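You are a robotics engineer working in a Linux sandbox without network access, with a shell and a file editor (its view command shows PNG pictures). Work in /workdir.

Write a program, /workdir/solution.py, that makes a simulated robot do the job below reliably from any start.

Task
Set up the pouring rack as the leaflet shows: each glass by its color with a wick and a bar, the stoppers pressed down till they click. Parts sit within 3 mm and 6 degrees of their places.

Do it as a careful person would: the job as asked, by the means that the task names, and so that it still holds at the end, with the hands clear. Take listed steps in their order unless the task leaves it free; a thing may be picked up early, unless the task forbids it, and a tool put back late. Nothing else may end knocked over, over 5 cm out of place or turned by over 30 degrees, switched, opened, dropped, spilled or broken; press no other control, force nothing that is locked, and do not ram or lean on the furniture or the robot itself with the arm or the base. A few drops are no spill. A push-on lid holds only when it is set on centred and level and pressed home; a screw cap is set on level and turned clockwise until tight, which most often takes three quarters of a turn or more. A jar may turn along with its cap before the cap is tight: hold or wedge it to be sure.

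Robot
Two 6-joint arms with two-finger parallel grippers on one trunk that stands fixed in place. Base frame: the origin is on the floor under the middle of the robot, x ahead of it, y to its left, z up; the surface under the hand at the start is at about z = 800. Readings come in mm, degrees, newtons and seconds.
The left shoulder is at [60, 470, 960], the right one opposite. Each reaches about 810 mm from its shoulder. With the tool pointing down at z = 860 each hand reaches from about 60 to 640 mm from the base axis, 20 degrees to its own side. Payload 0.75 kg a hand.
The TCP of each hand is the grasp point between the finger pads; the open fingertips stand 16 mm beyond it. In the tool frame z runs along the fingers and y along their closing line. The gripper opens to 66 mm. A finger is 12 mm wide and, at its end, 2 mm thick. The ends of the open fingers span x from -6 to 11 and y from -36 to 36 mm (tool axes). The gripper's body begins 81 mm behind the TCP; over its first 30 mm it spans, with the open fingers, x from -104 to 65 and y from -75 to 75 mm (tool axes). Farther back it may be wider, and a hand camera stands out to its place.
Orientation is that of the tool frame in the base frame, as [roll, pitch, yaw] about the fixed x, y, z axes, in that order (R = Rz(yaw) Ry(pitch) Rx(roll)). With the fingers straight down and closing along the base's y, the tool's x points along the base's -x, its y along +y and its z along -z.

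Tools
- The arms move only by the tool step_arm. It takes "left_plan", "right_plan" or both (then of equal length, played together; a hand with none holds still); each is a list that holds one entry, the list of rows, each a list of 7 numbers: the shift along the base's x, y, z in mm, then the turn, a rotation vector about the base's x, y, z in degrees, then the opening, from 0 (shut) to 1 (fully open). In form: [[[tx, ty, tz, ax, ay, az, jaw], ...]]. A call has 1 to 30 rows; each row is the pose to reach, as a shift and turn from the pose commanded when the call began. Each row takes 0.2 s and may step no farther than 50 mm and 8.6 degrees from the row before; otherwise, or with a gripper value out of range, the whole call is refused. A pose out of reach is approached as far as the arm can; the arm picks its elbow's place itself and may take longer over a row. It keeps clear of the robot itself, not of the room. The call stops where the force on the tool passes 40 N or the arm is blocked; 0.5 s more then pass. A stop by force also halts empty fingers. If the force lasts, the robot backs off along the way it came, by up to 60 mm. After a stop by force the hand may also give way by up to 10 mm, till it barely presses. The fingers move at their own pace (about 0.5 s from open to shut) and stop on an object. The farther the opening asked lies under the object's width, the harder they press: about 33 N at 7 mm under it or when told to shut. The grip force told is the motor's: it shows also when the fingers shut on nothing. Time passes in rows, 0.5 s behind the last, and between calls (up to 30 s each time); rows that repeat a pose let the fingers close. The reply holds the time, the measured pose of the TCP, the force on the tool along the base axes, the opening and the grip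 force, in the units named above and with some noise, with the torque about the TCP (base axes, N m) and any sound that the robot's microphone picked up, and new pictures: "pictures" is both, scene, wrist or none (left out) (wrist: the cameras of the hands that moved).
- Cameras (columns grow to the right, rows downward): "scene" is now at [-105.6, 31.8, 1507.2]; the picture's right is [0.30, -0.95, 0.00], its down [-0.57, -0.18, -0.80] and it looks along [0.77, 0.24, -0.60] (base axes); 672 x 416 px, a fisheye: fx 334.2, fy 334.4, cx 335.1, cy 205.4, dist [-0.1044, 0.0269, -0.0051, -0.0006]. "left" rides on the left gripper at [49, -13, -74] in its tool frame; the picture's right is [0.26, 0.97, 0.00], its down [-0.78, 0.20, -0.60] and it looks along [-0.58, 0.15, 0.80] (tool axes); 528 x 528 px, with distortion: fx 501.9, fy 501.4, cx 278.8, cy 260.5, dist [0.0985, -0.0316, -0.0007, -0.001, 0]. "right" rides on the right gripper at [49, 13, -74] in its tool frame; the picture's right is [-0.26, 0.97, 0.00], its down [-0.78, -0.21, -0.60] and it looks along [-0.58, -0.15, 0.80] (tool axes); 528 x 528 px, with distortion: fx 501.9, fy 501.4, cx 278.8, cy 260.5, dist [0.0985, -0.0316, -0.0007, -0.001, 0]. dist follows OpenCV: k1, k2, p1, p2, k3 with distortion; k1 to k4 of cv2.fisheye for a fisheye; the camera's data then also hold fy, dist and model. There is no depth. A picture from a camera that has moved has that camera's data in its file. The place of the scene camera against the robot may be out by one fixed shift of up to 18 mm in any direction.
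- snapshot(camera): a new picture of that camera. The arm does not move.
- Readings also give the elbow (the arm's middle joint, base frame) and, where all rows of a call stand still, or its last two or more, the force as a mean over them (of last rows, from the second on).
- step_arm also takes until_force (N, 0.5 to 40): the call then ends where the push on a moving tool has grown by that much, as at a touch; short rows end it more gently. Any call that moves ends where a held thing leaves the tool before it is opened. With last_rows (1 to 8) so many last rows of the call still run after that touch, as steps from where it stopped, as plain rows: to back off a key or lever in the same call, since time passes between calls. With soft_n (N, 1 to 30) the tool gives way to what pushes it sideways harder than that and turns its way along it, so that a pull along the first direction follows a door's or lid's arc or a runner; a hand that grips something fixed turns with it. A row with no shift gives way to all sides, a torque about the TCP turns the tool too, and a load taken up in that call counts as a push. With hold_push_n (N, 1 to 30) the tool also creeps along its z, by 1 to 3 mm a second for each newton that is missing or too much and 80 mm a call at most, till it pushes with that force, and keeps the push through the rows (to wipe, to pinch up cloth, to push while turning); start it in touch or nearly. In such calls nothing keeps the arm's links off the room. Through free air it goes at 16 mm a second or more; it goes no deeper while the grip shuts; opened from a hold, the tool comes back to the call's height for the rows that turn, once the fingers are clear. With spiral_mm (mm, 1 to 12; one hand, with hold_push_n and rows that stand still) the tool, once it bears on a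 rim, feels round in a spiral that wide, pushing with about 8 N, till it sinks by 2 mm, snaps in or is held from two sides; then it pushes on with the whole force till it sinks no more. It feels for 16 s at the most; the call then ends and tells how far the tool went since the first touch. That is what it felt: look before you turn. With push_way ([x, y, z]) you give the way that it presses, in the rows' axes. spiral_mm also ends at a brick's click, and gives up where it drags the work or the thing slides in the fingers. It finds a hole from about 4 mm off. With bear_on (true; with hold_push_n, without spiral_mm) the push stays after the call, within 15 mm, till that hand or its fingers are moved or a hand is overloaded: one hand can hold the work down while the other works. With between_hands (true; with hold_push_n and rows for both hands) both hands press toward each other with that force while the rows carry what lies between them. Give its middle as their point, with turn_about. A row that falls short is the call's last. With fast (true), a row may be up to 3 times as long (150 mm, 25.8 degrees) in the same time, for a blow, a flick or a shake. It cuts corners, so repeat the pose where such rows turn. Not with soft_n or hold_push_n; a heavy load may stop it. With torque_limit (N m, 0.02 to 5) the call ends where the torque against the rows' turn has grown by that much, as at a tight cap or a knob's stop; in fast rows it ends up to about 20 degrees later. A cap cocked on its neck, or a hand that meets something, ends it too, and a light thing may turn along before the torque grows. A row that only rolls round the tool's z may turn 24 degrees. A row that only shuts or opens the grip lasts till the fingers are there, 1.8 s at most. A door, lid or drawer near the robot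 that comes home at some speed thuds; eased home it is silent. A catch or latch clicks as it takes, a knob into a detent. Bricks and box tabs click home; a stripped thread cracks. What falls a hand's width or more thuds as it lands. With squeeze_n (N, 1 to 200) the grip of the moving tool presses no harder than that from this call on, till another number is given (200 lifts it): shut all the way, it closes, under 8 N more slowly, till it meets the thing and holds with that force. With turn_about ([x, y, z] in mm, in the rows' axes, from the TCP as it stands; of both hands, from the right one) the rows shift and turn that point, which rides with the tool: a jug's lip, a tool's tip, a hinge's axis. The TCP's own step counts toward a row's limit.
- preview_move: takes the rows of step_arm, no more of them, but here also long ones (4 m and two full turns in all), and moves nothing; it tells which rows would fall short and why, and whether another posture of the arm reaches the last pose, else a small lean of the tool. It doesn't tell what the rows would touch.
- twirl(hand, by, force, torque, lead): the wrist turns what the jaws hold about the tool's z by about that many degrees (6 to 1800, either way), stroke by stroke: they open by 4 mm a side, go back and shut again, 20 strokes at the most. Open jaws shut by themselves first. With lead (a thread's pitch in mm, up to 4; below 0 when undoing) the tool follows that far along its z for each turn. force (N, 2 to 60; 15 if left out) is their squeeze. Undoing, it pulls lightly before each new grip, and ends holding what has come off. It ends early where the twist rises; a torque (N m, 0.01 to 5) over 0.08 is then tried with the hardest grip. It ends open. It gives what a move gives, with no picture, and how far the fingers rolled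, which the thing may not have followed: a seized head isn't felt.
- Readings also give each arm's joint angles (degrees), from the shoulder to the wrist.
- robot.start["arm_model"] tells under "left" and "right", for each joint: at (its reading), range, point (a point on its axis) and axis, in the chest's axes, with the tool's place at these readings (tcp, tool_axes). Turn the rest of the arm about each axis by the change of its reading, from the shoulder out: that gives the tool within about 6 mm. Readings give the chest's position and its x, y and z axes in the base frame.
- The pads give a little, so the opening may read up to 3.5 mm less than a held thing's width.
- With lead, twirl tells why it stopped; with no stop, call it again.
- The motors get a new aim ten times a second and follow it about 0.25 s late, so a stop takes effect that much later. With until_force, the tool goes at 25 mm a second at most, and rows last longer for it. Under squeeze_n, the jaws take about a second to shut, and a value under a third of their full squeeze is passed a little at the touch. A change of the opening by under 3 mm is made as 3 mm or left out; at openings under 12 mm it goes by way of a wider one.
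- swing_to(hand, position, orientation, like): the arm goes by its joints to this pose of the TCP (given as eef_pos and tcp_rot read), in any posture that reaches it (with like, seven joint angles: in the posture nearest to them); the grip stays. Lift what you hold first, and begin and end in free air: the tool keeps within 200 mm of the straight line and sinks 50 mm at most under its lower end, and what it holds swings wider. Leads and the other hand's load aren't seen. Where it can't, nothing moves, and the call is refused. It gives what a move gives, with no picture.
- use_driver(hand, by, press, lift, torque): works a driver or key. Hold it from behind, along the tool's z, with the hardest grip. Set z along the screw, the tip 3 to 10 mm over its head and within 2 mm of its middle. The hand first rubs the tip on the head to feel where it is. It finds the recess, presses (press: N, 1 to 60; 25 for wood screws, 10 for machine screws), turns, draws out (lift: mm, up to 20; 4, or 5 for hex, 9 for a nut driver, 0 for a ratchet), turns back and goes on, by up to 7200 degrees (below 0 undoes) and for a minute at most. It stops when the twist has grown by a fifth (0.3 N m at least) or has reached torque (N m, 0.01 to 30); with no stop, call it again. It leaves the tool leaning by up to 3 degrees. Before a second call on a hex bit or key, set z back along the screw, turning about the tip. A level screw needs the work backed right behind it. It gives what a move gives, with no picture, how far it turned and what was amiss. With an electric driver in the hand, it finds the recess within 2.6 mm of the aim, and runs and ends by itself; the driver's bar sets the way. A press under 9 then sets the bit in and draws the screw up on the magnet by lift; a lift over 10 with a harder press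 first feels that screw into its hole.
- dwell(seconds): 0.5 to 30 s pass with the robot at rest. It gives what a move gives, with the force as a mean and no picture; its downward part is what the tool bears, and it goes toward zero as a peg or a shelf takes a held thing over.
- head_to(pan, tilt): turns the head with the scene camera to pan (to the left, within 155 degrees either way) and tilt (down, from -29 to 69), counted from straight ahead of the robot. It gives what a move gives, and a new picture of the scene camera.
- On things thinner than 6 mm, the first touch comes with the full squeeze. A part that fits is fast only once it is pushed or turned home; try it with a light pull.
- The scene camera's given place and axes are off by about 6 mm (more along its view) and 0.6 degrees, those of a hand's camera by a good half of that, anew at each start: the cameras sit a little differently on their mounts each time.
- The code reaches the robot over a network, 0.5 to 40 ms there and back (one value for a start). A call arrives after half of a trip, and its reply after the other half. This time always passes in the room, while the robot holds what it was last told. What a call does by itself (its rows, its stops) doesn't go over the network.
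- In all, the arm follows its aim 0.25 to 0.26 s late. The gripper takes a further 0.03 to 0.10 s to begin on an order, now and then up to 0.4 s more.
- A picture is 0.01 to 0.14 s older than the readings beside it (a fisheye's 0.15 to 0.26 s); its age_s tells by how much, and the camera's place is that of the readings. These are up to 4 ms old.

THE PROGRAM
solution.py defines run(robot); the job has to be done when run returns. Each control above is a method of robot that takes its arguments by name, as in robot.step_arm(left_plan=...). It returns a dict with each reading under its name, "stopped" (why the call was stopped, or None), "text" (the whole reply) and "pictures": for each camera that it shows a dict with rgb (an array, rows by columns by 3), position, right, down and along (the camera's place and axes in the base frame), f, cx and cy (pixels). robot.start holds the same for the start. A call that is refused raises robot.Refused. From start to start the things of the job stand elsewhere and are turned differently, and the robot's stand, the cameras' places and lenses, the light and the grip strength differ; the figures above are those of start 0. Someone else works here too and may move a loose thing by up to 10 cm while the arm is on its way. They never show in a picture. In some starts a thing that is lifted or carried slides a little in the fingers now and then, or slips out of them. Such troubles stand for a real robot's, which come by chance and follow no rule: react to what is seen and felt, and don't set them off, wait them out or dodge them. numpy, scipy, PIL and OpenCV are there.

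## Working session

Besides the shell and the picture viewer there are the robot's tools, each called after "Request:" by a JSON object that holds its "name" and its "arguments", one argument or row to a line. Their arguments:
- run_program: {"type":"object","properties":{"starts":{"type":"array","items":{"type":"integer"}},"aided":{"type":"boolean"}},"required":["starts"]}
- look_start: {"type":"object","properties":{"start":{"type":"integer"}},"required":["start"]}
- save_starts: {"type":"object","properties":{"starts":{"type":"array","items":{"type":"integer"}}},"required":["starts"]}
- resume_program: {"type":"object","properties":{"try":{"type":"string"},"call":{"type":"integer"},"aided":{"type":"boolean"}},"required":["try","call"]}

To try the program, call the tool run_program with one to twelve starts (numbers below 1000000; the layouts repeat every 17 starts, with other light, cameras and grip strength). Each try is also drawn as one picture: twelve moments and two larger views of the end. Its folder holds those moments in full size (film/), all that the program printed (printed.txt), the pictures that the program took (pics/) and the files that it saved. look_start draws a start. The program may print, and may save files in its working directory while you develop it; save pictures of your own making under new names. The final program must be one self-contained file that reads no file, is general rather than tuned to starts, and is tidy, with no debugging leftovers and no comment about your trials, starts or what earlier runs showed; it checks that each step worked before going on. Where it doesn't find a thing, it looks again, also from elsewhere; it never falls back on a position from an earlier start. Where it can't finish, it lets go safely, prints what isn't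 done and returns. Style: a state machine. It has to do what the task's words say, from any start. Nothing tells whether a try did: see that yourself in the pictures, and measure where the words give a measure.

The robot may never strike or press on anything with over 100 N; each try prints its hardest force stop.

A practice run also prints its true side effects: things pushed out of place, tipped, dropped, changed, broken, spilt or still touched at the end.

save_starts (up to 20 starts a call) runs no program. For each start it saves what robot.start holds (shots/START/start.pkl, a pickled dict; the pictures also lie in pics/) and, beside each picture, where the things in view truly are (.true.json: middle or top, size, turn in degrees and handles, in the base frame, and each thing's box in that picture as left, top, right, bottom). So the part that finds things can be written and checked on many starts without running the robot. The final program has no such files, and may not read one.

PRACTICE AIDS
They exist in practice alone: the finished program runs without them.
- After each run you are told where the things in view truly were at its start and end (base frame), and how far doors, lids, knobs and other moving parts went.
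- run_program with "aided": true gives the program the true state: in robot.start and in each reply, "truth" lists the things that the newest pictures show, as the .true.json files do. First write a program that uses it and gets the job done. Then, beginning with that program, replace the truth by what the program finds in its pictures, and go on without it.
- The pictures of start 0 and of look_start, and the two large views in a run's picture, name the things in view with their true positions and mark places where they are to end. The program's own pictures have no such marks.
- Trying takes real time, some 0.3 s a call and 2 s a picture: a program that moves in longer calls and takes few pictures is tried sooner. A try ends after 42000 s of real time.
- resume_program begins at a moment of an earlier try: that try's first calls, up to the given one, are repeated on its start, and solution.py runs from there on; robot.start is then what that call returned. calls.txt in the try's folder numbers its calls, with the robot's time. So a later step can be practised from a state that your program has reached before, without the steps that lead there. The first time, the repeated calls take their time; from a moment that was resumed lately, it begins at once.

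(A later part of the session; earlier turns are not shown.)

```bash
cd /workdir && cat src/70_job*
```

```text
# ------------------------------------------------------------------------------------- the job

class Job:
    """The state machine. Each state is a method that returns the next one; Trouble leads to `recover`."""

    PATIENCE, TIME_LIMIT = 30, 4000
    GOOD_SHIFT, GOOD_HEIGHT, GOOD_TURN = 2.3, 3.0, 4.5

    def __init__(self, robot):
        self.robot = robot
        self.arms = [Arm(robot, side) for side in ("left", "right")]
        self.bench, self.steps = Bench(), leaflet_steps()
        self.planner = Planner(self.bench, self.arms)
        self.arm = self.move = self.failed = self.doubted = None
        self.troubles, self.dead_ends, self.surprises, self.inspected = 0, 0, 0, False
        self.suspects, self.amiss = [], set()

    def run(self):
        state = self.overview
        while state:
            try:
                state = state()
            except (Trouble, self.robot.Refused, ValueError, IndexError, cv2.error) as trouble:
                print(f"{state.__name__}: {trouble}")
                self.failed, self.troubles = state, self.troubles + 1
                state = self.recover if self.troubles < self.PATIENCE + 5 and state != self.finish else None
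        undone = [str(place) for step in self.steps for place in step if not place.part or place in self.amiss]
        print("Not done: " + ", ".join(undone) if undone else "The rack is set up.")

    # ---- moving and looking

    def travel(self, T):
        if not (way := self.planner.way(self.arm, T)):
            raise Trouble(f"the {self.arm.side} arm has no free way")
        self.arm.follow(way)

    def use(self, arm):
        """Parks the arm that was at work, unless it goes on."""
        if self.arm and self.arm is not arm:
            self.travel(self.arm.parking)
        self.arm = arm

    def open_wide(self):
        """Opens the fingers all the way, after rising to where there is room for that."""
        arm, heights = self.arm, np.arange(0, 151, 25)
        if arm.opening < FULL_OPENING:
            bodies = [(fingers(round(FULL_OPENING)), np.eye(4), 10)]
            room = np.isfinite(crowding(arm.raised(arm.tool, heights), bodies, self.bench.obstacles()))
            if room.argmax():
                arm.rise(heights[room.argmax()])
            arm.grip(FULL_OPENING)

    def looks_from(self, tools):
        """The views from those of some tool poses that there is a way to."""
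        for T in tools:
            if way := self.planner.way(self.arm, T):
                self.arm.follow(way)
                yield self.arm.look()

    def look_at(self, points, around, *but):
        """Two close views of some points, from above the tool pose `around`."""
        views = list(self.looks_from(self.planner.vantages(self.arm, around, points, self.bench.solids(*but))))
        if len(views) < 2:
            raise Trouble(f"the {self.arm.side} arm has no place to look from")
        return views

    def look_over(self, arm, spots, distance=300):
        """Views of all that stands on some spots."""
        self.use(arm)
        self.open_wide()
        return list(self.looks_from(self.planner.tour(arm, spots[self.bench.in_front(spots)], distance)))

    def look_at_rack(self, count):
        return self.looks_from(map(self.arm.cal.tool, self.planner.rack_views(self.arm, count)))

    def refit(self, part, views, shift, lean, tipping=False):
        """Looks for a part of the rack near where it was last seen, and with `tipping` also as tipped on its foot."""
        kind, T, things = part.kind, part.pose, self.bench.solids(part)
        fit = Fit(kind.shape, T, unsure(kind, T, shift, lean, 4), views, things)
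        if tipping:
            tipped = Fit(kind.shape, T, unsure(kind, T, 1, 7, 4, 0 * Z), views, things)
            fit = tipped if tipped.matched > fit.matched + 0.06 else fit
        if fit.matched > 0.45:
            part.pose = fit.pose
        return fit.matched > 0.45

    def steer(self, point, target, leeway):
        """Brings a point of the held part down on a target, and checks by a look that it is there."""
        arm, move = self.arm, self.move
        self.travel(pose(target + 30 * Z, move.to[:3, :3]) @ pose(-point) @ inv(arm.hold))
        for tries in range(5):
            hold = arm.hold
            arm.close_in(arm.held(point), target, (move.to @ inv(hold))[:3, :3], 18)
            arm.look()
            if norm(untwist(inv(hold) @ arm.hold)) > 7:
                raise Trouble(f"the {arm.part} has slid in the fingers")
            if norm(arm.off(arm.held(point), target)[:2]) < leeway + 0.15 * tries:
                return
        raise Trouble(f"the {arm.part} does not come over its place")

    def left(self):
        """How far the held part still has to sink."""
        return -self.arm.off(self.arm.held(0 * Z), self.move.to[:3, 3])[2]

    def misfit(self, part, T):
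        """How a part is off a pose, if by too much."""
        centre = pose(part.shape.centre)
        error = min(untwist(inv(T @ part.kind.turns @ centre) @ part.pose @ centre), key=lambda error: norm(error[3:]))
        shift, height, turn = norm(error[:2]), abs(error[2]), norm(error[3:])
        if shift > self.GOOD_SHIFT or height > self.GOOD_HEIGHT or turn > self.GOOD_TURN:
            return f"is off by {np.hypot(shift, height):.1f} mm and {turn:.1f} degrees"

    # ---- states

    def overview(self):
        """Finds the rack, the mats and the leaflet with the head's camera."""
        for arm in (*self.arms, None):
            self.use(arm)
        for pan, tilt_ in ((0, 48), (-12, 54), (12, 42)):
            picture = self.robot.head_to(pan=pan, tilt=tilt_)["pictures"]["scene"]
            view = View(picture, camera_pose(picture))
            rack = find_rack(view, (400, -40), 240, range(0, 360, 4))
            view.pose[2, 3] += TABLE - rack.pose[2, 3]
            mats = [find_mat(view, rack.pose[:2, 3] + [0, side * 300]) for side in (1, -1)]
            leaflet = Fit(LEAFLET, shifted(mats[1].pose, [130, 25, 0]), doubt([15, 25, 0.1, 0.1, 1, 4]), [view])
            if min(fit.matched for fit in (rack, *mats, leaflet)) > 0.5:
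                self.bench.rack, self.bench.leaflet, *self.bench.mats = (
                    upright([*fit.pose[:2, 3], TABLE], heading(fit.pose[:3, 0])) for fit in (rack, leaflet, *mats))
                return self.calibrate
        raise Trouble("the rack and the mats are not found")

    def calibrate(self):
        """Each arm learns from pictures of the rack where its tool truly is. The teal dot tells the rack's turn."""
        rack = self.bench.rack
        for arm in reversed(self.arms):
            self.use(arm)
            views = []
            for view in self.look_at_rack(12):
                doubtful = 1 + 4 * (len(arm.cal.sightings) < 3)
                fit = find_rack(view, rack[:2, 3], 15 * doubtful, heading(rack[:3, 0]) + np.arange(-6, 7, 3),
                                TABLE + np.arange(-doubtful, doubtful + 1) * 7, (4, 4, 6, 2, 2, 2))
                if fit.matched > 0.55:
                    arm.cal.add(arm.q, rack, inv(view.pose) @ fit.pose, fit.covariance)
                    view.pose = rack @ inv(fit.pose) @ view.pose
                    views.append(view)
            if len(views) < 7:
                raise Trouble(f"the {arm.side} hand's camera does not show the rack")
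        turns, dot = rack @ upright(np.zeros(3), np.arange(0, 360, 90)), ring(np.r_[DOTS["teal"], RACK_TOP], 4, 2)
        self.bench.rack = max(turns, key=lambda T: hue(colour(views, apply(T, dot[:, :3]), ()))[0])
        return self.survey

    def survey(self):
        """Looks over both mats for the parts."""
        mats, views = self.bench.mats, []
        for i, arm in enumerate(self.arms):
            tour = self.look_over(arm, apply(mats[i], np.mgrid[-160:161:40, -220:221:40, 4:5].reshape(3, -1).T))
            mats[i] = Fit(MAT, mats[i], doubt([4, 4, 1, 0.2, 0.2, 1]), tour).pose
            views += tour
        take_stock(self.bench, views, self.bench.loose())
        return self.choose

    def search(self):
        """Looks for missing parts where they were last seen and all over, then again from nearer; or gives them up."""
        bench = self.bench
        areas = [(mat[:3, 3], 280) for mat in bench.mats] + [(bench.rack[:3, 3], 220)]
        kinds = [part.centre for part in bench.lost or bench.parts if part.kind in bench.missing()]
        areas.sort(key=lambda area: norm(area[0] - (kinds[-1] if kinds else bench.mats[1][:3, 3])))
        areas = [(part.centre, 120) for part in bench.lost] + areas
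        for distance, (centre, radius) in itertools.product((280, 200), areas):
            grid = np.mgrid[-1:1:11j, -1:1:11j, 0:1].reshape(3, -1).T
            spots = np.r_[centre[:2], TABLE + 4] + radius * grid[norm(grid, axis=1) < 1.1]
            arm = min(self.arms, key=lambda arm: norm(centre - arm.kin.shoulder))
            take_stock(bench, self.look_over(arm, spots, distance), bench.loose(), fallen=distance < 280)
            if not bench.missing() or self.arm.clock > self.TIME_LIMIT:
                break
        bench.written_off += bench.missing()
        return self.choose

    def audit(self):
        """Finds the rack anew, and counts as lost what is no longer seen in the seat that is in doubt."""
        bench, place, self.doubted = self.bench, self.doubted, None
        self.open_wide()
        views, yaws = list(self.look_at_rack(5)), heading(bench.rack[:3, 0]) + np.arange(-40, 41, 4)
        fits = [Fit(RACK, find_rack(view, bench.rack[:2, 3], 120, yaws).pose, doubt([2, 2, 1, 0.1, 0.1, 1]), views)
                for view in views]
        if fits and (fit := max(fits, key=lambda fit: fit.matched)).matched > 0.45:
            moved = upright([*fit.pose[:2, 3], TABLE], heading(fit.pose[:3, 0])) @ inv(bench.rack)
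            bench.rack = moved @ bench.rack
            for part in bench.parts:
                part.pose = moved @ part.pose if part.place else part.pose
        above = []
        while place := place.below:
            above.append(place)
            if place.part and not self.refit(place.part, views, 3, 4, tipping=True):
                bench.lose(place.part)
                while above:
                    above.pop().vacate()
        return self.choose

    def choose(self):
        """Decides on the next move, in the leaflet's order. What lies amiss on the rack comes first."""
        bench, planner, self.move = self.bench, self.planner, None
        if self.troubles >= self.PATIENCE or self.arm.clock > self.TIME_LIMIT:
            return self.finish
        if self.doubted:
            return self.audit
        if bench.missing():
            return self.search
        bench.lost.clear()
        if self.suspects:
            self.move = self.suspects.pop().move
            return self.verify
        places = next(filter(None, ([place for place in step if not place.part] for step in self.steps)), None)
        if not places:
            return self.finish if self.inspected else self.inspect
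        parts = [part for part in bench.loose() if part.kind is places[0].kind]
        for part in sorted(filter(bench.on_rack, bench.loose()), key=lambda part: -part.centre[2]):
            self.move = self.move or (part in parts and planner.next_move([part], places)) or planner.aside(part)
        if parts and not self.move:
            self.move = planner.next_move(parts, places) or planner.clearing(parts, places)
        if self.move:
            return self.locate
        if parts and planner.daring < planner.MOST_DARING:
            planner.daring += 1
            return self.choose
        self.dead_ends += 1
        for part in parts:
            bench.let_downs.append((part.kind, part.pose))
            bench.lose(part)
        return self.search if parts and self.dead_ends < 4 else self.finish

    def locate(self):
        """Looks closely at the part, and sees whether anything has been moved; if that goes on, at the part alone."""
        move, part = self.move, self.move.part
        self.use(move.arm)
        self.open_wide()
        views = self.look_at(apply(part.pose, part.shape.skin), part.pose @ move.turn @ move.grip.pose, part)
        moved = take_stock(self.bench, views, self.bench.loose() if self.surprises < 3 else [part])
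        self.surprises = self.surprises + 1 if moved else 0
        return self.choose if moved else self.pick

    def pick(self):
        """Takes a last look at the part, grips it, lifts it and checks that it is in the fingers."""
        arm, part, grip, things = self.arm, self.move.part, self.move.grip, self.bench.solids(self.move.part)
        T = self.bench.rested(part) @ self.move.turn @ grip.pose
        arm.grip(grip.opening)
        self.travel(shifted(T, 40 * Z))
        if views := showing([arm.look()], part.shape, part.pose, things, 0.3):
            fit = Fit(part.shape, part.pose, unsure(part.kind, part.pose, 1.5, 1, 2), views, things)
            if fit.matched < 0.3 or norm((fit.pose - part.pose)[:2, 3]) > 4:
                self.bench.lose(part)
                return self.choose
        tips = apply(T, FINGERTIPS)
        for leeway in (1.8, 2.2, 3.5):
            arm.close_in(FINGERTIPS, tips, T[:3, :3], 18)
            if arm.push > arm.TOUCH:
                raise Trouble(f"the fingers touch something on their way to the {part}")
            if norm(arm.off(FINGERTIPS, tips)) < leeway:
                break
        else:
            raise Trouble(f"the fingers do not get to the {part}")
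        arm.grip(0)
        if arm.width < 1:
            self.bench.let_downs.append((part.kind, part.pose))
        if not grip.fits(arm.width):
            raise Trouble(f"the fingers shut to {arm.width} mm on the {part}")
        arm.part, part.held = part, True
        arm.hold = arm.taken = inv(grip.pose @ twist(untwist(inv(T) @ arm.tool) * [1, 0, 1, 0, 1, 0]))
        arm.sounds.clear()
        if self.move.place and self.move.place.pinned:
            return self.slide
        arm.rise(50 if self.bench.on_rack(part) else 35)
        arm.look()
        return self.carry

    def carry(self):
        """Takes the part to above its place, and measures that anew by the rack or by the seat's glass."""
        arm, move, bench = self.arm, self.move, self.bench
        kind, place = arm.part.kind, move.place
        if (T := self.planner.like_turn(move, move.to)) is None:
            return self.put_down
        move.to = T
        if not place:
            return self.insert
        around, self.doubted = shifted(T @ inv(arm.hold), kind.start * Z), place
        if place.below:
            glass = place.under(GLASS).part
            points = ring(RIM * Z, 25, 8)[:, :3]
            if kind is not WICK:
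                points = np.vstack([points, np.outer(np.arange(RIM + 5, GLASS_FLOOR + WICK_LENGTH), Z)])
            views = self.look_at(apply(glass.pose, points), around, glass, place.under(WICK).part)
            if not self.refit(glass, views, 1.5, 0.3):
                raise Trouble(f"the {glass} is not seen in the rack")
            move.to[:3, 3] = apply(glass.pose, (place.local[2, 3] - RACK_FLOOR) * Z)
        else:
            points = ring((RACK_TOP - RACK_FLOOR) * Z, 25 if place.seat else 6, 2)[:, :3]
            views = self.look_at(apply(T, points), around, RACK)
            fit = Fit(RACK, bench.rack, doubt([2, 2, 1, 0.1, 0.1, 0.5]), views, bench.solids(RACK))
            if fit.matched < 0.45:
                raise Trouble("the rack is not seen")
            move.to[:3, 3] = (fit.pose @ place.local)[:3, 3]
        if kind.mouth is not None and not self.refit(place.under(WICK).part, views, 1, 1.5):
            raise Trouble(f"the {place.under(WICK)} is not seen")
        self.doubted = None
        return self.probe if kind is MARKER else self.insert if kind.mouth is None else self.thread

    def thread(self):
        """Sets the hole of a bar or a stopper on the wick's tip."""
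        arm, move, kind = self.arm, self.move, self.arm.part.kind
        tip = apply(move.place.under(WICK).part.pose, WICK_LENGTH * Z)
        self.steer(kind.mouth, tip + 2 * Z, kind.leeway)
        arm.lower(arm.held(kind.mouth), tip - 9 * Z)
        if arm.off(arm.held(kind.mouth), tip)[2] < 5:
            raise Trouble(f"the {arm.part} does not go on the wick")
        return self.slide

    def slide(self):
        """Slides the part down the wick; a bar again, if it does not come to lie centred."""
        arm, to, kind = self.arm, self.move.to, self.arm.part.kind
        for _ in range(3):
            arm.close_in(arm.held(0 * Z), to[:3, 3] + kind.entry * Z, (to @ inv(arm.hold))[:3, :3], 15)
            arm.lower(arm.held(0 * Z), to[:3, 3] + 1.2 * Z)
            if kind is STOPPER or norm(arm.off(arm.held(0 * Z), to[:3, 3])[:2]) < 1.4:
                break
        return self.seat

    def insert(self):
        """Brings the part to just above where it engages, and lowers it from there; again, if it strays."""
        arm, floor, kind = self.arm, self.move.to[:3, 3], self.arm.part.kind
        entry, leeway = (kind.entry, kind.leeway) if self.move.place else (4, 4)
        for _ in range(3):
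            self.steer(0 * Z, floor + entry * Z, leeway)
            arm.lower(arm.held(0 * Z), floor)
            if norm(arm.off(arm.held(0 * Z), floor)[:2]) < leeway + 1:
                break
        return self.seat

    def probe(self):
        """Tries the marker's foot on its hole till it goes in, and then keeps its head over the hole.

        It swings in the fingers too easily to be slid over the rack. Later tries go a little to either side.
        """
        arm, floor = self.arm, self.move.to[:3, 3]
        for aside in (0, 0, 0, 1.2, -1.2, 0, 2.2, -2.2):
            aim = floor + aside * unit(np.cross(arm.tool[:3, 1], Z))
            self.steer(0 * Z, aim + MARKER.entry * Z, MARKER.leeway)
            arm.lower(arm.held(0 * Z), aim + 8 * Z, step=3.2)
            arm.lower(arm.held(MARKER_HEAD), floor + MARKER_HEAD, step=3.2)
            if self.left() < 6.5:
                return self.seat
        raise Trouble("the marker does not go into its hole")

    def seat(self):
        """Presses a stopper till it clicks. Other parts have to be down; a glass that catches feels for its seat."""
        arm, move, kind = self.arm, self.move, self.arm.part.kind
        if move.place and kind is STOPPER:
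            arm.press(33, lambda: "snap" in arm.sounds)
            arm.let_up()
            if "snap" not in arm.sounds:
                raise Trouble("the stopper does not click")
            return self.release
        arm.press(3 if kind is WICK else 4, lambda: self.left() < 2)
        if self.left() > 2.5 and move.place and kind is GLASS:
            arm.feel_in(3 + move.attempts)
        arm.let_up()
        if self.left() > 2.5:
            arm.look()
        if self.left() > (3.5 if move.place and kind in (GLASS, BAR) else 6.5):
            if not move.place:
                self.bench.uneven.append(move.to[:3, 3])
            raise Trouble(f"the {arm.part} stops {self.left():.0f} mm above its place")
        return self.release

    def release(self):
        """Lets the part go and draws the fingers back."""
        arm, move = self.arm, self.move
        self.inspected, self.planner.daring = False, 0
        arm.part_with()
        if move.place:
            move.place.fill(move)
        arm.grip(move.grip.opening)
        arm.rise(45)
        return self.verify if move.place else self.choose

    def verify(self):
        """Checks that the part stays in its place, and that a bar is on its wick. Else it is to be set anew.

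        A stopper that has clicked is fast on its wick; the bar under it is then only lifted and centred.
        """
        move, part, place = self.move, self.move.part, self.move.place
        self.amiss.add(place)
        self.use(move.arm)
        self.open_wide()
        views = self.look_at(apply(move.to, part.shape.skin), move.to @ move.grip.pose, part)
        part.pose = move.to
        seen = self.refit(part, views, 2, 3, tipping=True)
        wick = place.below.part if part.kind is BAR and not place.pinned else None
        fault = self.misfit(part, move.to) if seen else "is not seen in its place"
        if wick and not fault and not (self.refit(wick, views, 1, 2) and norm((inv(wick.pose) @ part.pose)[:2, 3]) < 3):
            fault = "is not on its wick"
        if not fault or part.kind is STOPPER and seen:
            self.amiss.discard(place)
            return self.choose
        if part.kind is STOPPER or place.pinned:
            print(f"verify: the {place} {fault}")
            move.turn, move.attempts = np.eye(4), move.attempts + 1
            cost = self.planner.rate(move.arm, part, part.pose, move.grip.pose[None], move.grip)[0, 0]
            return self.pick if seen and move.attempts < 5 and np.isfinite(cost) else self.choose
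        if not seen:
            self.bench.lose(part)
        place.vacate()
        self.doubted = place if wick else None
        raise Trouble(f"the {place} {fault}")

    def inspect(self):
        """Looks over the finished rack, as a later step may have pushed a bar or the marker."""
        bench, self.inspected = self.bench, True
        self.open_wide()
        views = list(self.look_at_rack(4))
        for view in views:
            fit = Fit(RACK, bench.rack, doubt([2, 2, 2, 0.5, 0.5, 0.5]), [view], bench.solids(RACK))
            view.pose = bench.rack @ inv(fit.pose) @ view.pose
        for place in itertools.chain(*self.steps):
            if place.kind in (BAR, MARKER):
                seen = self.refit(place.part, views, 3, 3, tipping=True)
                if not seen or self.misfit(place.part, bench.rack @ place.local):
                    self.suspects.append(place)
        return self.choose

    def put_down(self):
        """Finds a free spot for the part in the hand, so that it can be gripped anew."""
        arm, move = self.arm, self.move
        arm.part.pose = arm.tool @ arm.hold
        for T in self.planner.relays(arm.part):
            if (T := self.planner.like_turn(move, T)) is not None:
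                move.to, move.place = T, None
                return self.insert
        return self.let_go

    def let_go(self):
        """Lowers the part over the roomiest free spot till it touches, however it is held, and opens the fingers."""
        arm, part = self.arm, self.arm.part
        spots, room = self.bench.free_spots(part)
        spot = spots[np.argmax(np.minimum(room, 90) - abs(norm(spots - arm.kin.shoulder, axis=1) - 450) / 3)]
        R = about(Z, heading(spot - arm.kin.shoulder) - arm.q[0]) @ arm.tool[:3, :3]
        lowest = min(apply(arm.hold, part.shape.skin), key=lambda point: (R @ point)[2])
        self.travel(pose(spot + 40 * Z - R @ lowest, R))
        arm.close_in(lowest, spot + 12 * Z, R, 18)
        arm.lower(lowest, spot - 6 * Z)
        self.bench.lose(arm.part_with())
        arm.grip(FULL_OPENING)
        arm.rise(45)
        return self.choose

    def recover(self):
        """Backs off, sees whether the part is still in the hand, and decides how to go on."""
        arm, move = self.arm, self.move
        if arm and arm.part and (arm.part.kind is STOPPER and "snap" in arm.sounds or move.place and move.place.pinned):
            return self.release
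        if arm and arm.part and not move.grip.fits(arm.width):
            self.bench.lose(arm.part_with())
        if arm:
            if move and not arm.part and arm.opening < move.grip.opening:
                arm.grip(move.grip.opening)
            arm.rise(45)
        if arm and arm.part:
            move.attempts += 2 if self.doubted and move.place else 1
            if move.attempts > 6 or self.troubles >= self.PATIENCE:
                return self.let_go
            if move.attempts < 4 and (move.place or self.failed != self.seat):
                arm.look()
                return self.carry
            self.planner.setbacks[move.place, arm, move.grip] += 3
            return self.put_down
        if self.failed == self.release and move.place:
            return self.verify
        if not self.bench.parts:
            return self.overview if self.troubles < 3 else self.finish
        if move:
            self.planner.setbacks[move.part, arm, move.grip] += 3
            if move.part in self.bench.loose() and self.bench.phantom(move.part.kind, move.part.pose):
                self.bench.lose(move.part)
        return self.choose

    def finish(self):
        """Takes the hands clear."""
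        self.use(None)


def run(robot):
    Job(robot).run()
```

```bash
cd /workdir && cat src/40_arm*
```

```text
# -------------------------------------------------------------------------------------- arms

class Kinematics:
    """An arm as its motors read it. With all joints at zero it points straight up."""

    def __init__(self, model, chest):
        points = np.array(model["point"]) + chest
        self.shoulder = points[1]
        upper = points[3] - points[1]
        self.upper = norm(upper)
        self.crank = np.degrees(np.arctan2(norm(upper[:2]), upper[2])) - model["at"][1]
        self.fore = norm(points[5] - points[3])
        self.hand = norm(np.array(model["tcp"]) + chest - points[5])

    def frames(self, q):
        """Joint axes, elbow, wrist and tool pose."""
        waist = about(Z, q[..., 0])
        fore = waist @ about(Y, q[..., 1] + q[..., 2])
        rolled = fore @ about(Z, q[..., 3])
        tool = rolled @ about(Y, q[..., 4]) @ about(Z, q[..., 5])
        elbow = self.shoulder + self.upper * (waist @ about(Y, q[..., 1] + self.crank))[..., 2]
        wrist = elbow + self.fore * fore[..., 2]
        axes = np.stack([waist[..., 2], waist[..., 1], waist[..., 1],
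                         fore[..., 2], rolled[..., 1], tool[..., 2]], -2)
        return axes, elbow, wrist, pose(wrist + self.hand * tool[..., 2], tool)

    def forward(self, q):
        return self.frames(q)[3]

    def inverse(self, T):
        """Joints for tool poses; beyond its reach the arm comes out stretched."""
        d = T[..., :3, 3] - self.hand * T[..., :3, 2] - self.shoulder
        out, up = norm(d[..., :2], axis=-1), d[..., 2]
        cosine = (out ** 2 + up ** 2 - self.upper ** 2 - self.fore ** 2) / (2 * self.upper * self.fore)
        bend = np.arccos(np.clip(cosine, -1, 1))
        raised = np.arctan2(out, up) - np.arctan2(self.fore * np.sin(bend), self.upper + self.fore * np.cos(bend))
        waist, shoulder, elbow = heading(d), np.degrees(raised) - self.crank, np.degrees(bend) + self.crank
        M = np.swapaxes(about(Z, waist) @ about(Y, shoulder + elbow), -1, -2) @ T[..., :3, :3]
        return np.stack([waist, shoulder, elbow, heading(M[..., :2, 2]), tilt(M),
                         np.degrees(np.arctan2(M[..., 2, 1], -M[..., 2, 0]))], -1)

    def sinking(self, q):
        """Per mm that the wrist sinks, how it moves outward by the elbow alone and by the shoulder alone."""
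        axes, elbow, wrist, _ = self.frames(q)
        ways = [unit(np.cross(axes[..., 1, :], wrist - pivot)) for pivot in (elbow, self.shoulder)]
        return [way / np.maximum(-way[..., 2:], 0.3) * [1, 1, 0] for way in ways]

    def way_down(self, q):
        """Per mm of height, whence the tool comes down with all its main joints turning forward."""
        by_elbow, by_shoulder = self.sinking(q)
        share = 0.4 / np.maximum(norm(by_elbow - by_shoulder, axis=-1, keepdims=True), 0.8)
        return Z - share * by_elbow - (1 - share) * by_shoulder - 0.12 * about(Z, q[..., 0])[..., 1]

    def torques(self, q, force):
        """Torques (N m) about the joints of a force on the tool."""
        axes, elbow, wrist, tool = self.frames(q)
        levers = tool[:3, 3] - [self.shoulder, self.shoulder, elbow, wrist, wrist, wrist]
        return (axes * np.cross(levers, force)).sum(-1) / 1000

    def gravity(self, q):
        """Rough torques (N m) of the arm's weight about its joints."""
        axes, elbow, wrist, tool = self.frames(q)
        masses = [(1, 0.8, 0.3 * self.shoulder + 0.7 * elbow), (2, 0.63, 0.45 * elbow + 0.55 * wrist),
                  (5, 0.72, apply(tool, np.array([-12.0, 0, -115])))]
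        pivots = [self.shoulder, self.shoulder, elbow, wrist, wrist, wrist]
        torques = np.zeros(q.shape)
        for last, mass, centre in masses:
            for j in range(1, last + 1):
                moment = np.cross(centre - pivots[j], -9.81e-3 * mass * Z)
                torques[..., j] += (axes[..., j, :] * moment).sum(-1)
        return torques


class Calibration:
    """Where the tool and its camera truly are, learnt from pictures of the rack.

    The parameters are the arm's stand (6), joint offsets (6), give per N m (6) and camera mount (6).
    """

    SPREAD = np.array([12, 12, 3, .3, .3, 1.5, .1, 2, 2, 2, 2, 2,
                       .01, .15, .2, .5, .5, .01, 3, 3, 3, .35, .35, .35])
    UNEXPLAINED = np.diag([.2, .2, .2, .05, .05, .05]) ** 2

    def __init__(self, kinematics, mount):
        self.kin, self.nominal_mount = kinematics, mount
        self.params = np.zeros(24)
        self.sightings = []

    def stand(self, params):
        return pose(self.kin.shoulder) @ twist(params[..., :6]) @ pose(-self.kin.shoulder)

    def flex(self, q, params):
        return params[..., 6:12] + params[..., 12:18] * self.kin.gravity(q)

    def tool(self, q, params=None):
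        params = self.params if params is None else params
        return self.stand(params) @ self.kin.forward(q + self.flex(q, params))

    def mount(self, params=None):
        return self.nominal_mount @ twist((self.params if params is None else params)[..., 18:])

    def joints(self, T):
        """The readings at which the tool truly is at T."""
        q = true = self.kin.inverse(inv(self.stand(self.params)) @ T)
        for _ in range(2):
            q = true - self.flex(q, self.params)
        return q

    def add(self, q, known, seen, covariance):
        """Learns from a thing at a known pose that the camera saw at `seen` (camera axes) at the readings q."""
        self.sightings.append((q, known, inv(seen), inv(np.linalg.cholesky(covariance + self.UNEXPLAINED))))
        q, known, unseen, weight = (np.array(column) for column in zip(*self.sightings))
        for _ in range(3):
            trials = (self.params + np.vstack([np.zeros(24), 1e-3 * np.eye(24)]))[:, None]
            errors = untwist(unseen @ inv(self.tool(q, trials) @ self.mount(trials)) @ known)
            errors = np.einsum("nij,tnj->tni", weight, errors)
            misfit = (errors[0] ** 2).sum(-1, keepdims=True)
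            errors *= (1 + misfit / max(25, 4 * np.median(misfit))) ** -0.5
            slope = (errors[1:] - errors[0]).reshape(24, -1) / 1e-3
            normal = slope @ slope.T + np.diag(self.SPREAD ** -2)
            self.params = self.params - np.linalg.solve(
                normal, slope @ errors[0].ravel() + self.params * self.SPREAD ** -2)


class Trouble(Exception):
    """A step did not go as planned."""


class Arm:
    """Moves one arm to true poses, making up for its sag and for most of the friction in its joints."""

    LOWEST = np.array([-168, -98, 27, -150, 15, -171])
    HIGHEST = np.array([168, 66, 160, 150, 121, 171])
    EASE = np.array([5, 4, 9, 20, 5, 4])
    PACE = np.array([4, 4, 5, 7, 6, 8])
    SAG = np.array([0, 0.16, 0.2, 0.4, 0.4, 0])
    FRICTION = np.array([0.12, 0.05, 0.3, 0.15, 0.15, 0.25])
    FRICTION_PER_LOAD = np.array([0, 0.09, 0, 0, 0, 0])
    TOUCH = 3.5

    def __init__(self, robot, side):
        self.robot, self.side = robot, side
        model, chest = robot.start["arm_model"][side], np.array(robot.start["chest position"])
        tool = pose(model["tcp"] + chest, Rotation.from_matrix(np.transpose(model["tool_axes"])).as_matrix())
        self.picture = robot.start["pictures"][side]
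        self.kin = Kinematics(model, chest)
        self.cal = Calibration(self.kin, inv(tool) @ camera_pose(self.picture))
        self.parking = pose(self.kin.shoulder * [1, 0.92, 1] + [170, 0, 140], pointing(180, 0))
        self.play, self.opening = np.zeros(6), FULL_OPENING
        self.part = self.hold = self.taken = None
        self.sounds, self.unopposed = [], 2.0
        self.read(robot.start)

    def read(self, reply):
        R = Rotation.from_euler("xyz", reply[self.side + "_tcp_rot"], degrees=True).as_matrix()
        self.q = self.kin.inverse(pose(reply[self.side + "_eef_pos"], R))
        self.width, self.clock = reply[self.side + "_grip_width"], reply["clock"]
        self.force = reply.get(self.side + "_mean force", reply[self.side + "_wrist_force"])[2]
        if reply.get("heard"):
            self.sounds.append(reply["heard"])

    @property
    def tool(self):
        return self.cal.tool(self.q)

    @property
    def load(self):
        """The shape that it holds, if any, with its pose in the tool frame."""
        return [(self.part.shape, self.hold)] if self.part else []

    @property
    def riders(self):
        """What its camera has in front of it."""
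        back = inv(self.cal.mount())
        return [(shape, back @ T) for shape, T in [(fingers(round(self.width)), np.eye(4)), *self.load]]

    @property
    def push(self):
        """How much harder it bears down than on its last way down through free air."""
        return self.force - self.unopposed

    def strain(self, q):
        """How near postures are to the ends of the joints' ranges; infinite beyond them."""
        room = np.minimum(q - self.LOWEST, self.HIGHEST - q) / self.EASE
        return np.where(room < 0, np.inf, 1.5 * np.exp(-abs(room))).sum(-1)

    def aim(self, q, push=0.0):
        """The pose to command for the joints to get to q from the side that they come from, and to push down there."""
        torque = self.kin.gravity(q)
        friction = self.FRICTION + self.FRICTION_PER_LOAD * abs(torque)
        torque = torque + self.kin.torques(q, push * Z)
        return self.kin.forward(q - self.SAG * torque + friction * self.play)

    def command(self, rows, rest=2, **how):
        rows = [[*map(float, row), self.opening / FULL_OPENING] for row in [*rows, *[rows[-1]] * rest]]
        reply = self.robot.step_arm(**{self.side + "_plan": [rows]}, **how)
        self.read(reply)
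        if reply["stopped"] and "spiral_mm" not in how:
            raise Trouble(f"the {self.side} arm stopped: {reply['stopped']}")

    def follow(self, path, turning=True, push=0.0):
        """Goes through a list of joint readings; without `turning` by shifts alone, which are more exact."""
        aims, previous = [self.aim(self.q)], self.q
        for done, q in enumerate(path, 1):
            self.play = np.clip(self.play + (q - previous) / 0.1, -1, 1)
            aim, previous = self.aim(q, push * done / len(path)), q
            if not turning:
                aim = shifted(aims[0], (aim - aims[0])[:3] @ [0, 0, -self.kin.hand, 1])
            aims.extend(line(aims[-1], aim, 48, 8.3))
        for first in range(0, len(aims) - 1, 20):
            origin, poses = aims[first], np.array(aims[first + 1:first + 21])
            rows = np.c_[poses[:, :3, 3] - origin[:3, 3], rotvec(poses[:, :3, :3] @ origin[:3, :3].T)]
            self.command(rows.round(4), rest=2 * (first + 21 >= len(aims)))

    def straight(self, *stops, step=10.0):
        """The joint readings along straight lines from one of some tool poses to the next."""
        return [q for a, b in zip(stops, stops[1:]) for q in self.cal.joints(line(a, b, step))]

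    def swing(self, start, end):
        """The joint readings along a gently started and ended move from one posture to another."""
        count = int(1.3 * (abs(end - start) / self.PACE).max()) + 1
        return start + (end - start) * (1 - np.cos(np.pi * np.arange(1, count + 1) / count))[:, None] / 2

    def raised(self, T, height):
        """Tool poses so much higher, drawn toward the shoulder as far as the arm's reach demands."""
        T = shifted(T, np.multiply.outer(height, Z))
        wrist = apply(T, -self.kin.hand * Z) - apply(self.cal.stand(self.cal.params), self.kin.shoulder)
        out = wrist * [1, 1, 0]
        excess = norm(out, axis=-1) - np.sqrt((self.kin.upper + self.kin.fore - 9) ** 2 - wrist[..., 2] ** 2)
        return shifted(T, -np.maximum(excess, 0)[..., None] * unit(out))

    def rise(self, height):
        self.follow(self.straight(self.tool, self.raised(self.tool, height)))

    def off(self, point, target):
        """The way from a point of the tool frame to a target."""
        return target - apply(self.tool, point)

    def edge_on(self, shift):
        """Makes as much of a small shift as takes neither shoulder nor elbow back, where friction would hold them."""
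        out, sink = about(Z, self.q[0])[:, 0], max(-shift[2], 0)
        allowed = np.clip(shift @ out, *(sink * way @ out for way in self.kin.sinking(self.q)))
        shift = np.r_[shift[:2], -sink] + (allowed - shift @ out) * out
        self.follow(self.straight(self.tool, shifted(self.tool, shift), step=8), turning=False)

    def close_in(self, point, target, R, height):
        """Brings a point of the tool frame down on a target from so high above it, with the tool's axes at R.

        It stops short where it touches something.
        """
        T = pose(target - R @ point, R)
        way = self.kin.way_down(self.cal.joints(T))
        top = shifted(T, height * way)
        self.follow(self.straight(self.tool, shifted(top, 6 * Z), top, shifted(T, 0.6 * height * way)))
        self.unopposed = min(self.force, self.unopposed + 1.5)
        for share in (0.3, 0.12, 0):
            if self.push < self.TOUCH:
                self.edge_on(self.off(point, target + share * height * way))

    def lower(self, point, target, step=4.5):
        """Takes a point of the tool frame down to a target in short steps, or till it touches something."""
        height = -self.off(point, target)[2]
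        for aim in np.linspace(height, 0, int(max(height, 0) / step) + 2)[1:]:
            if self.push < self.TOUCH:
                self.edge_on(self.off(point, target + aim * Z))

    def press(self, most, done):
        """Pushes down ever harder till done() or with so many N."""
        for _ in range(most // 2 + 1):
            if not done() and self.push < most:
                self.follow([self.q] * 2, push=4)

    def feel_in(self, width):
        """Feels round for the hole whose rim the part bears on."""
        self.command([np.zeros(6)], hold_push_n=8, spiral_mm=width, push_way=[0, 0, -1])

    def let_up(self):
        for _ in range(3):
            if self.push > 2:
                self.follow([self.q] * 2, push=-self.push)

    def grip(self, opening):
        if opening != self.opening:
            self.opening = opening
            self.command([np.zeros(6)])

    def look(self):
        self.picture = self.robot.snapshot(camera=self.side)["pictures"][self.side]
        view = View(self.picture, self.tool @ self.cal.mount(), self.riders[:1])
        if self.part:
            self.check_hold(view)
            view.riders = self.riders
        return view

    def check_hold(self, view):
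        """Finds how the part sits in the fingers.

        It counts as slid or swung only where that fits clearly better and explains more of the picture.
        A swing of the marker can be told only while its head does not hide its foot.
        """
        best, least, taken, shape = 0.5, 0, self.taken, self.part.shape
        for slide, swing, handicap in ((0.6, 1.2, 0), (3, 3, 0.12), (8, 15, 0.22)):
            prior = doubt([slide, 0.3, slide, 0.5, swing, 0.7], inv(taken) @ pose(FINGERTIPS - 6 * Z))
            fit = Fit(shape, self.tool @ taken, prior, [view], clues=30)
            if handicap and self.part.kind is MARKER and not fit.share(lambda edges: edges[:, 2] < 20):
                continue
            if fit.matched - handicap > best and fit.explained() > least:
                best, self.hold = fit.matched - handicap, inv(self.tool) @ fit.pose
                self.taken = self.hold if handicap else taken
            least = max(least, fit.explained(), 300)

    def part_with(self):
        """Notes that it no longer holds its part, which is where it was last held."""
        part, self.part = self.part, None
        part.pose, part.held = self.tool @ self.hold, False
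        return part

    def held(self, point):
        """Where a point of the held part is in the tool frame."""
        return apply(self.hold, point)
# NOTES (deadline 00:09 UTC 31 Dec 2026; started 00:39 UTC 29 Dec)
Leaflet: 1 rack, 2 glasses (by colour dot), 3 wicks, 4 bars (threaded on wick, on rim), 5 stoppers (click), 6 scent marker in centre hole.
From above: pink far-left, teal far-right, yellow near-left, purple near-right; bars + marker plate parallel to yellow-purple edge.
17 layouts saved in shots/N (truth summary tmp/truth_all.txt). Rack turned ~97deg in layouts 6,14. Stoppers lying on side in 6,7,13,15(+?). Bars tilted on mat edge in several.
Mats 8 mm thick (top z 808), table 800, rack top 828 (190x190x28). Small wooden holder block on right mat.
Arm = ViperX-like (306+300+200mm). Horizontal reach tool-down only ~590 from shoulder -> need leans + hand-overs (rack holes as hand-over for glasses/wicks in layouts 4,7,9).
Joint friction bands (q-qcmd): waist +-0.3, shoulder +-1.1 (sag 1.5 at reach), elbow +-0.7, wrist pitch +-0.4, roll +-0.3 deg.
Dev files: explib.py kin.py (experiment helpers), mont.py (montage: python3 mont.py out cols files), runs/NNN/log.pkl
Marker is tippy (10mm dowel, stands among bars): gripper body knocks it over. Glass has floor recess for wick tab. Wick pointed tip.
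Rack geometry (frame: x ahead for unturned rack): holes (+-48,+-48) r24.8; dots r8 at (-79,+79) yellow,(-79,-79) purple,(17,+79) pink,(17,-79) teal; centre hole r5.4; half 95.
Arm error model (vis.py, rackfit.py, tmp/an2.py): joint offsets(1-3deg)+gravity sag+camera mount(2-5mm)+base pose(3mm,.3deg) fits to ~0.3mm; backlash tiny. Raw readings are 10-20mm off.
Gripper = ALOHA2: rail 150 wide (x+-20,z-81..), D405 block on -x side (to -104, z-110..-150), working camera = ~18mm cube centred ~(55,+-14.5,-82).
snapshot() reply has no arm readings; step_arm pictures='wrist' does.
Aim noise: any commanded rotation scatters wrist joints ~0.5deg (1mm at TCP); pure translations scatter ~0.4mm; zero rows change nothing. Needs ~1s to settle (waist slow). -> fine approach by pure translation + feedback.
Real time ~0.8 x sim time (0.6 s per short call). Use aided=true for experiments (keeps tally clean).
```

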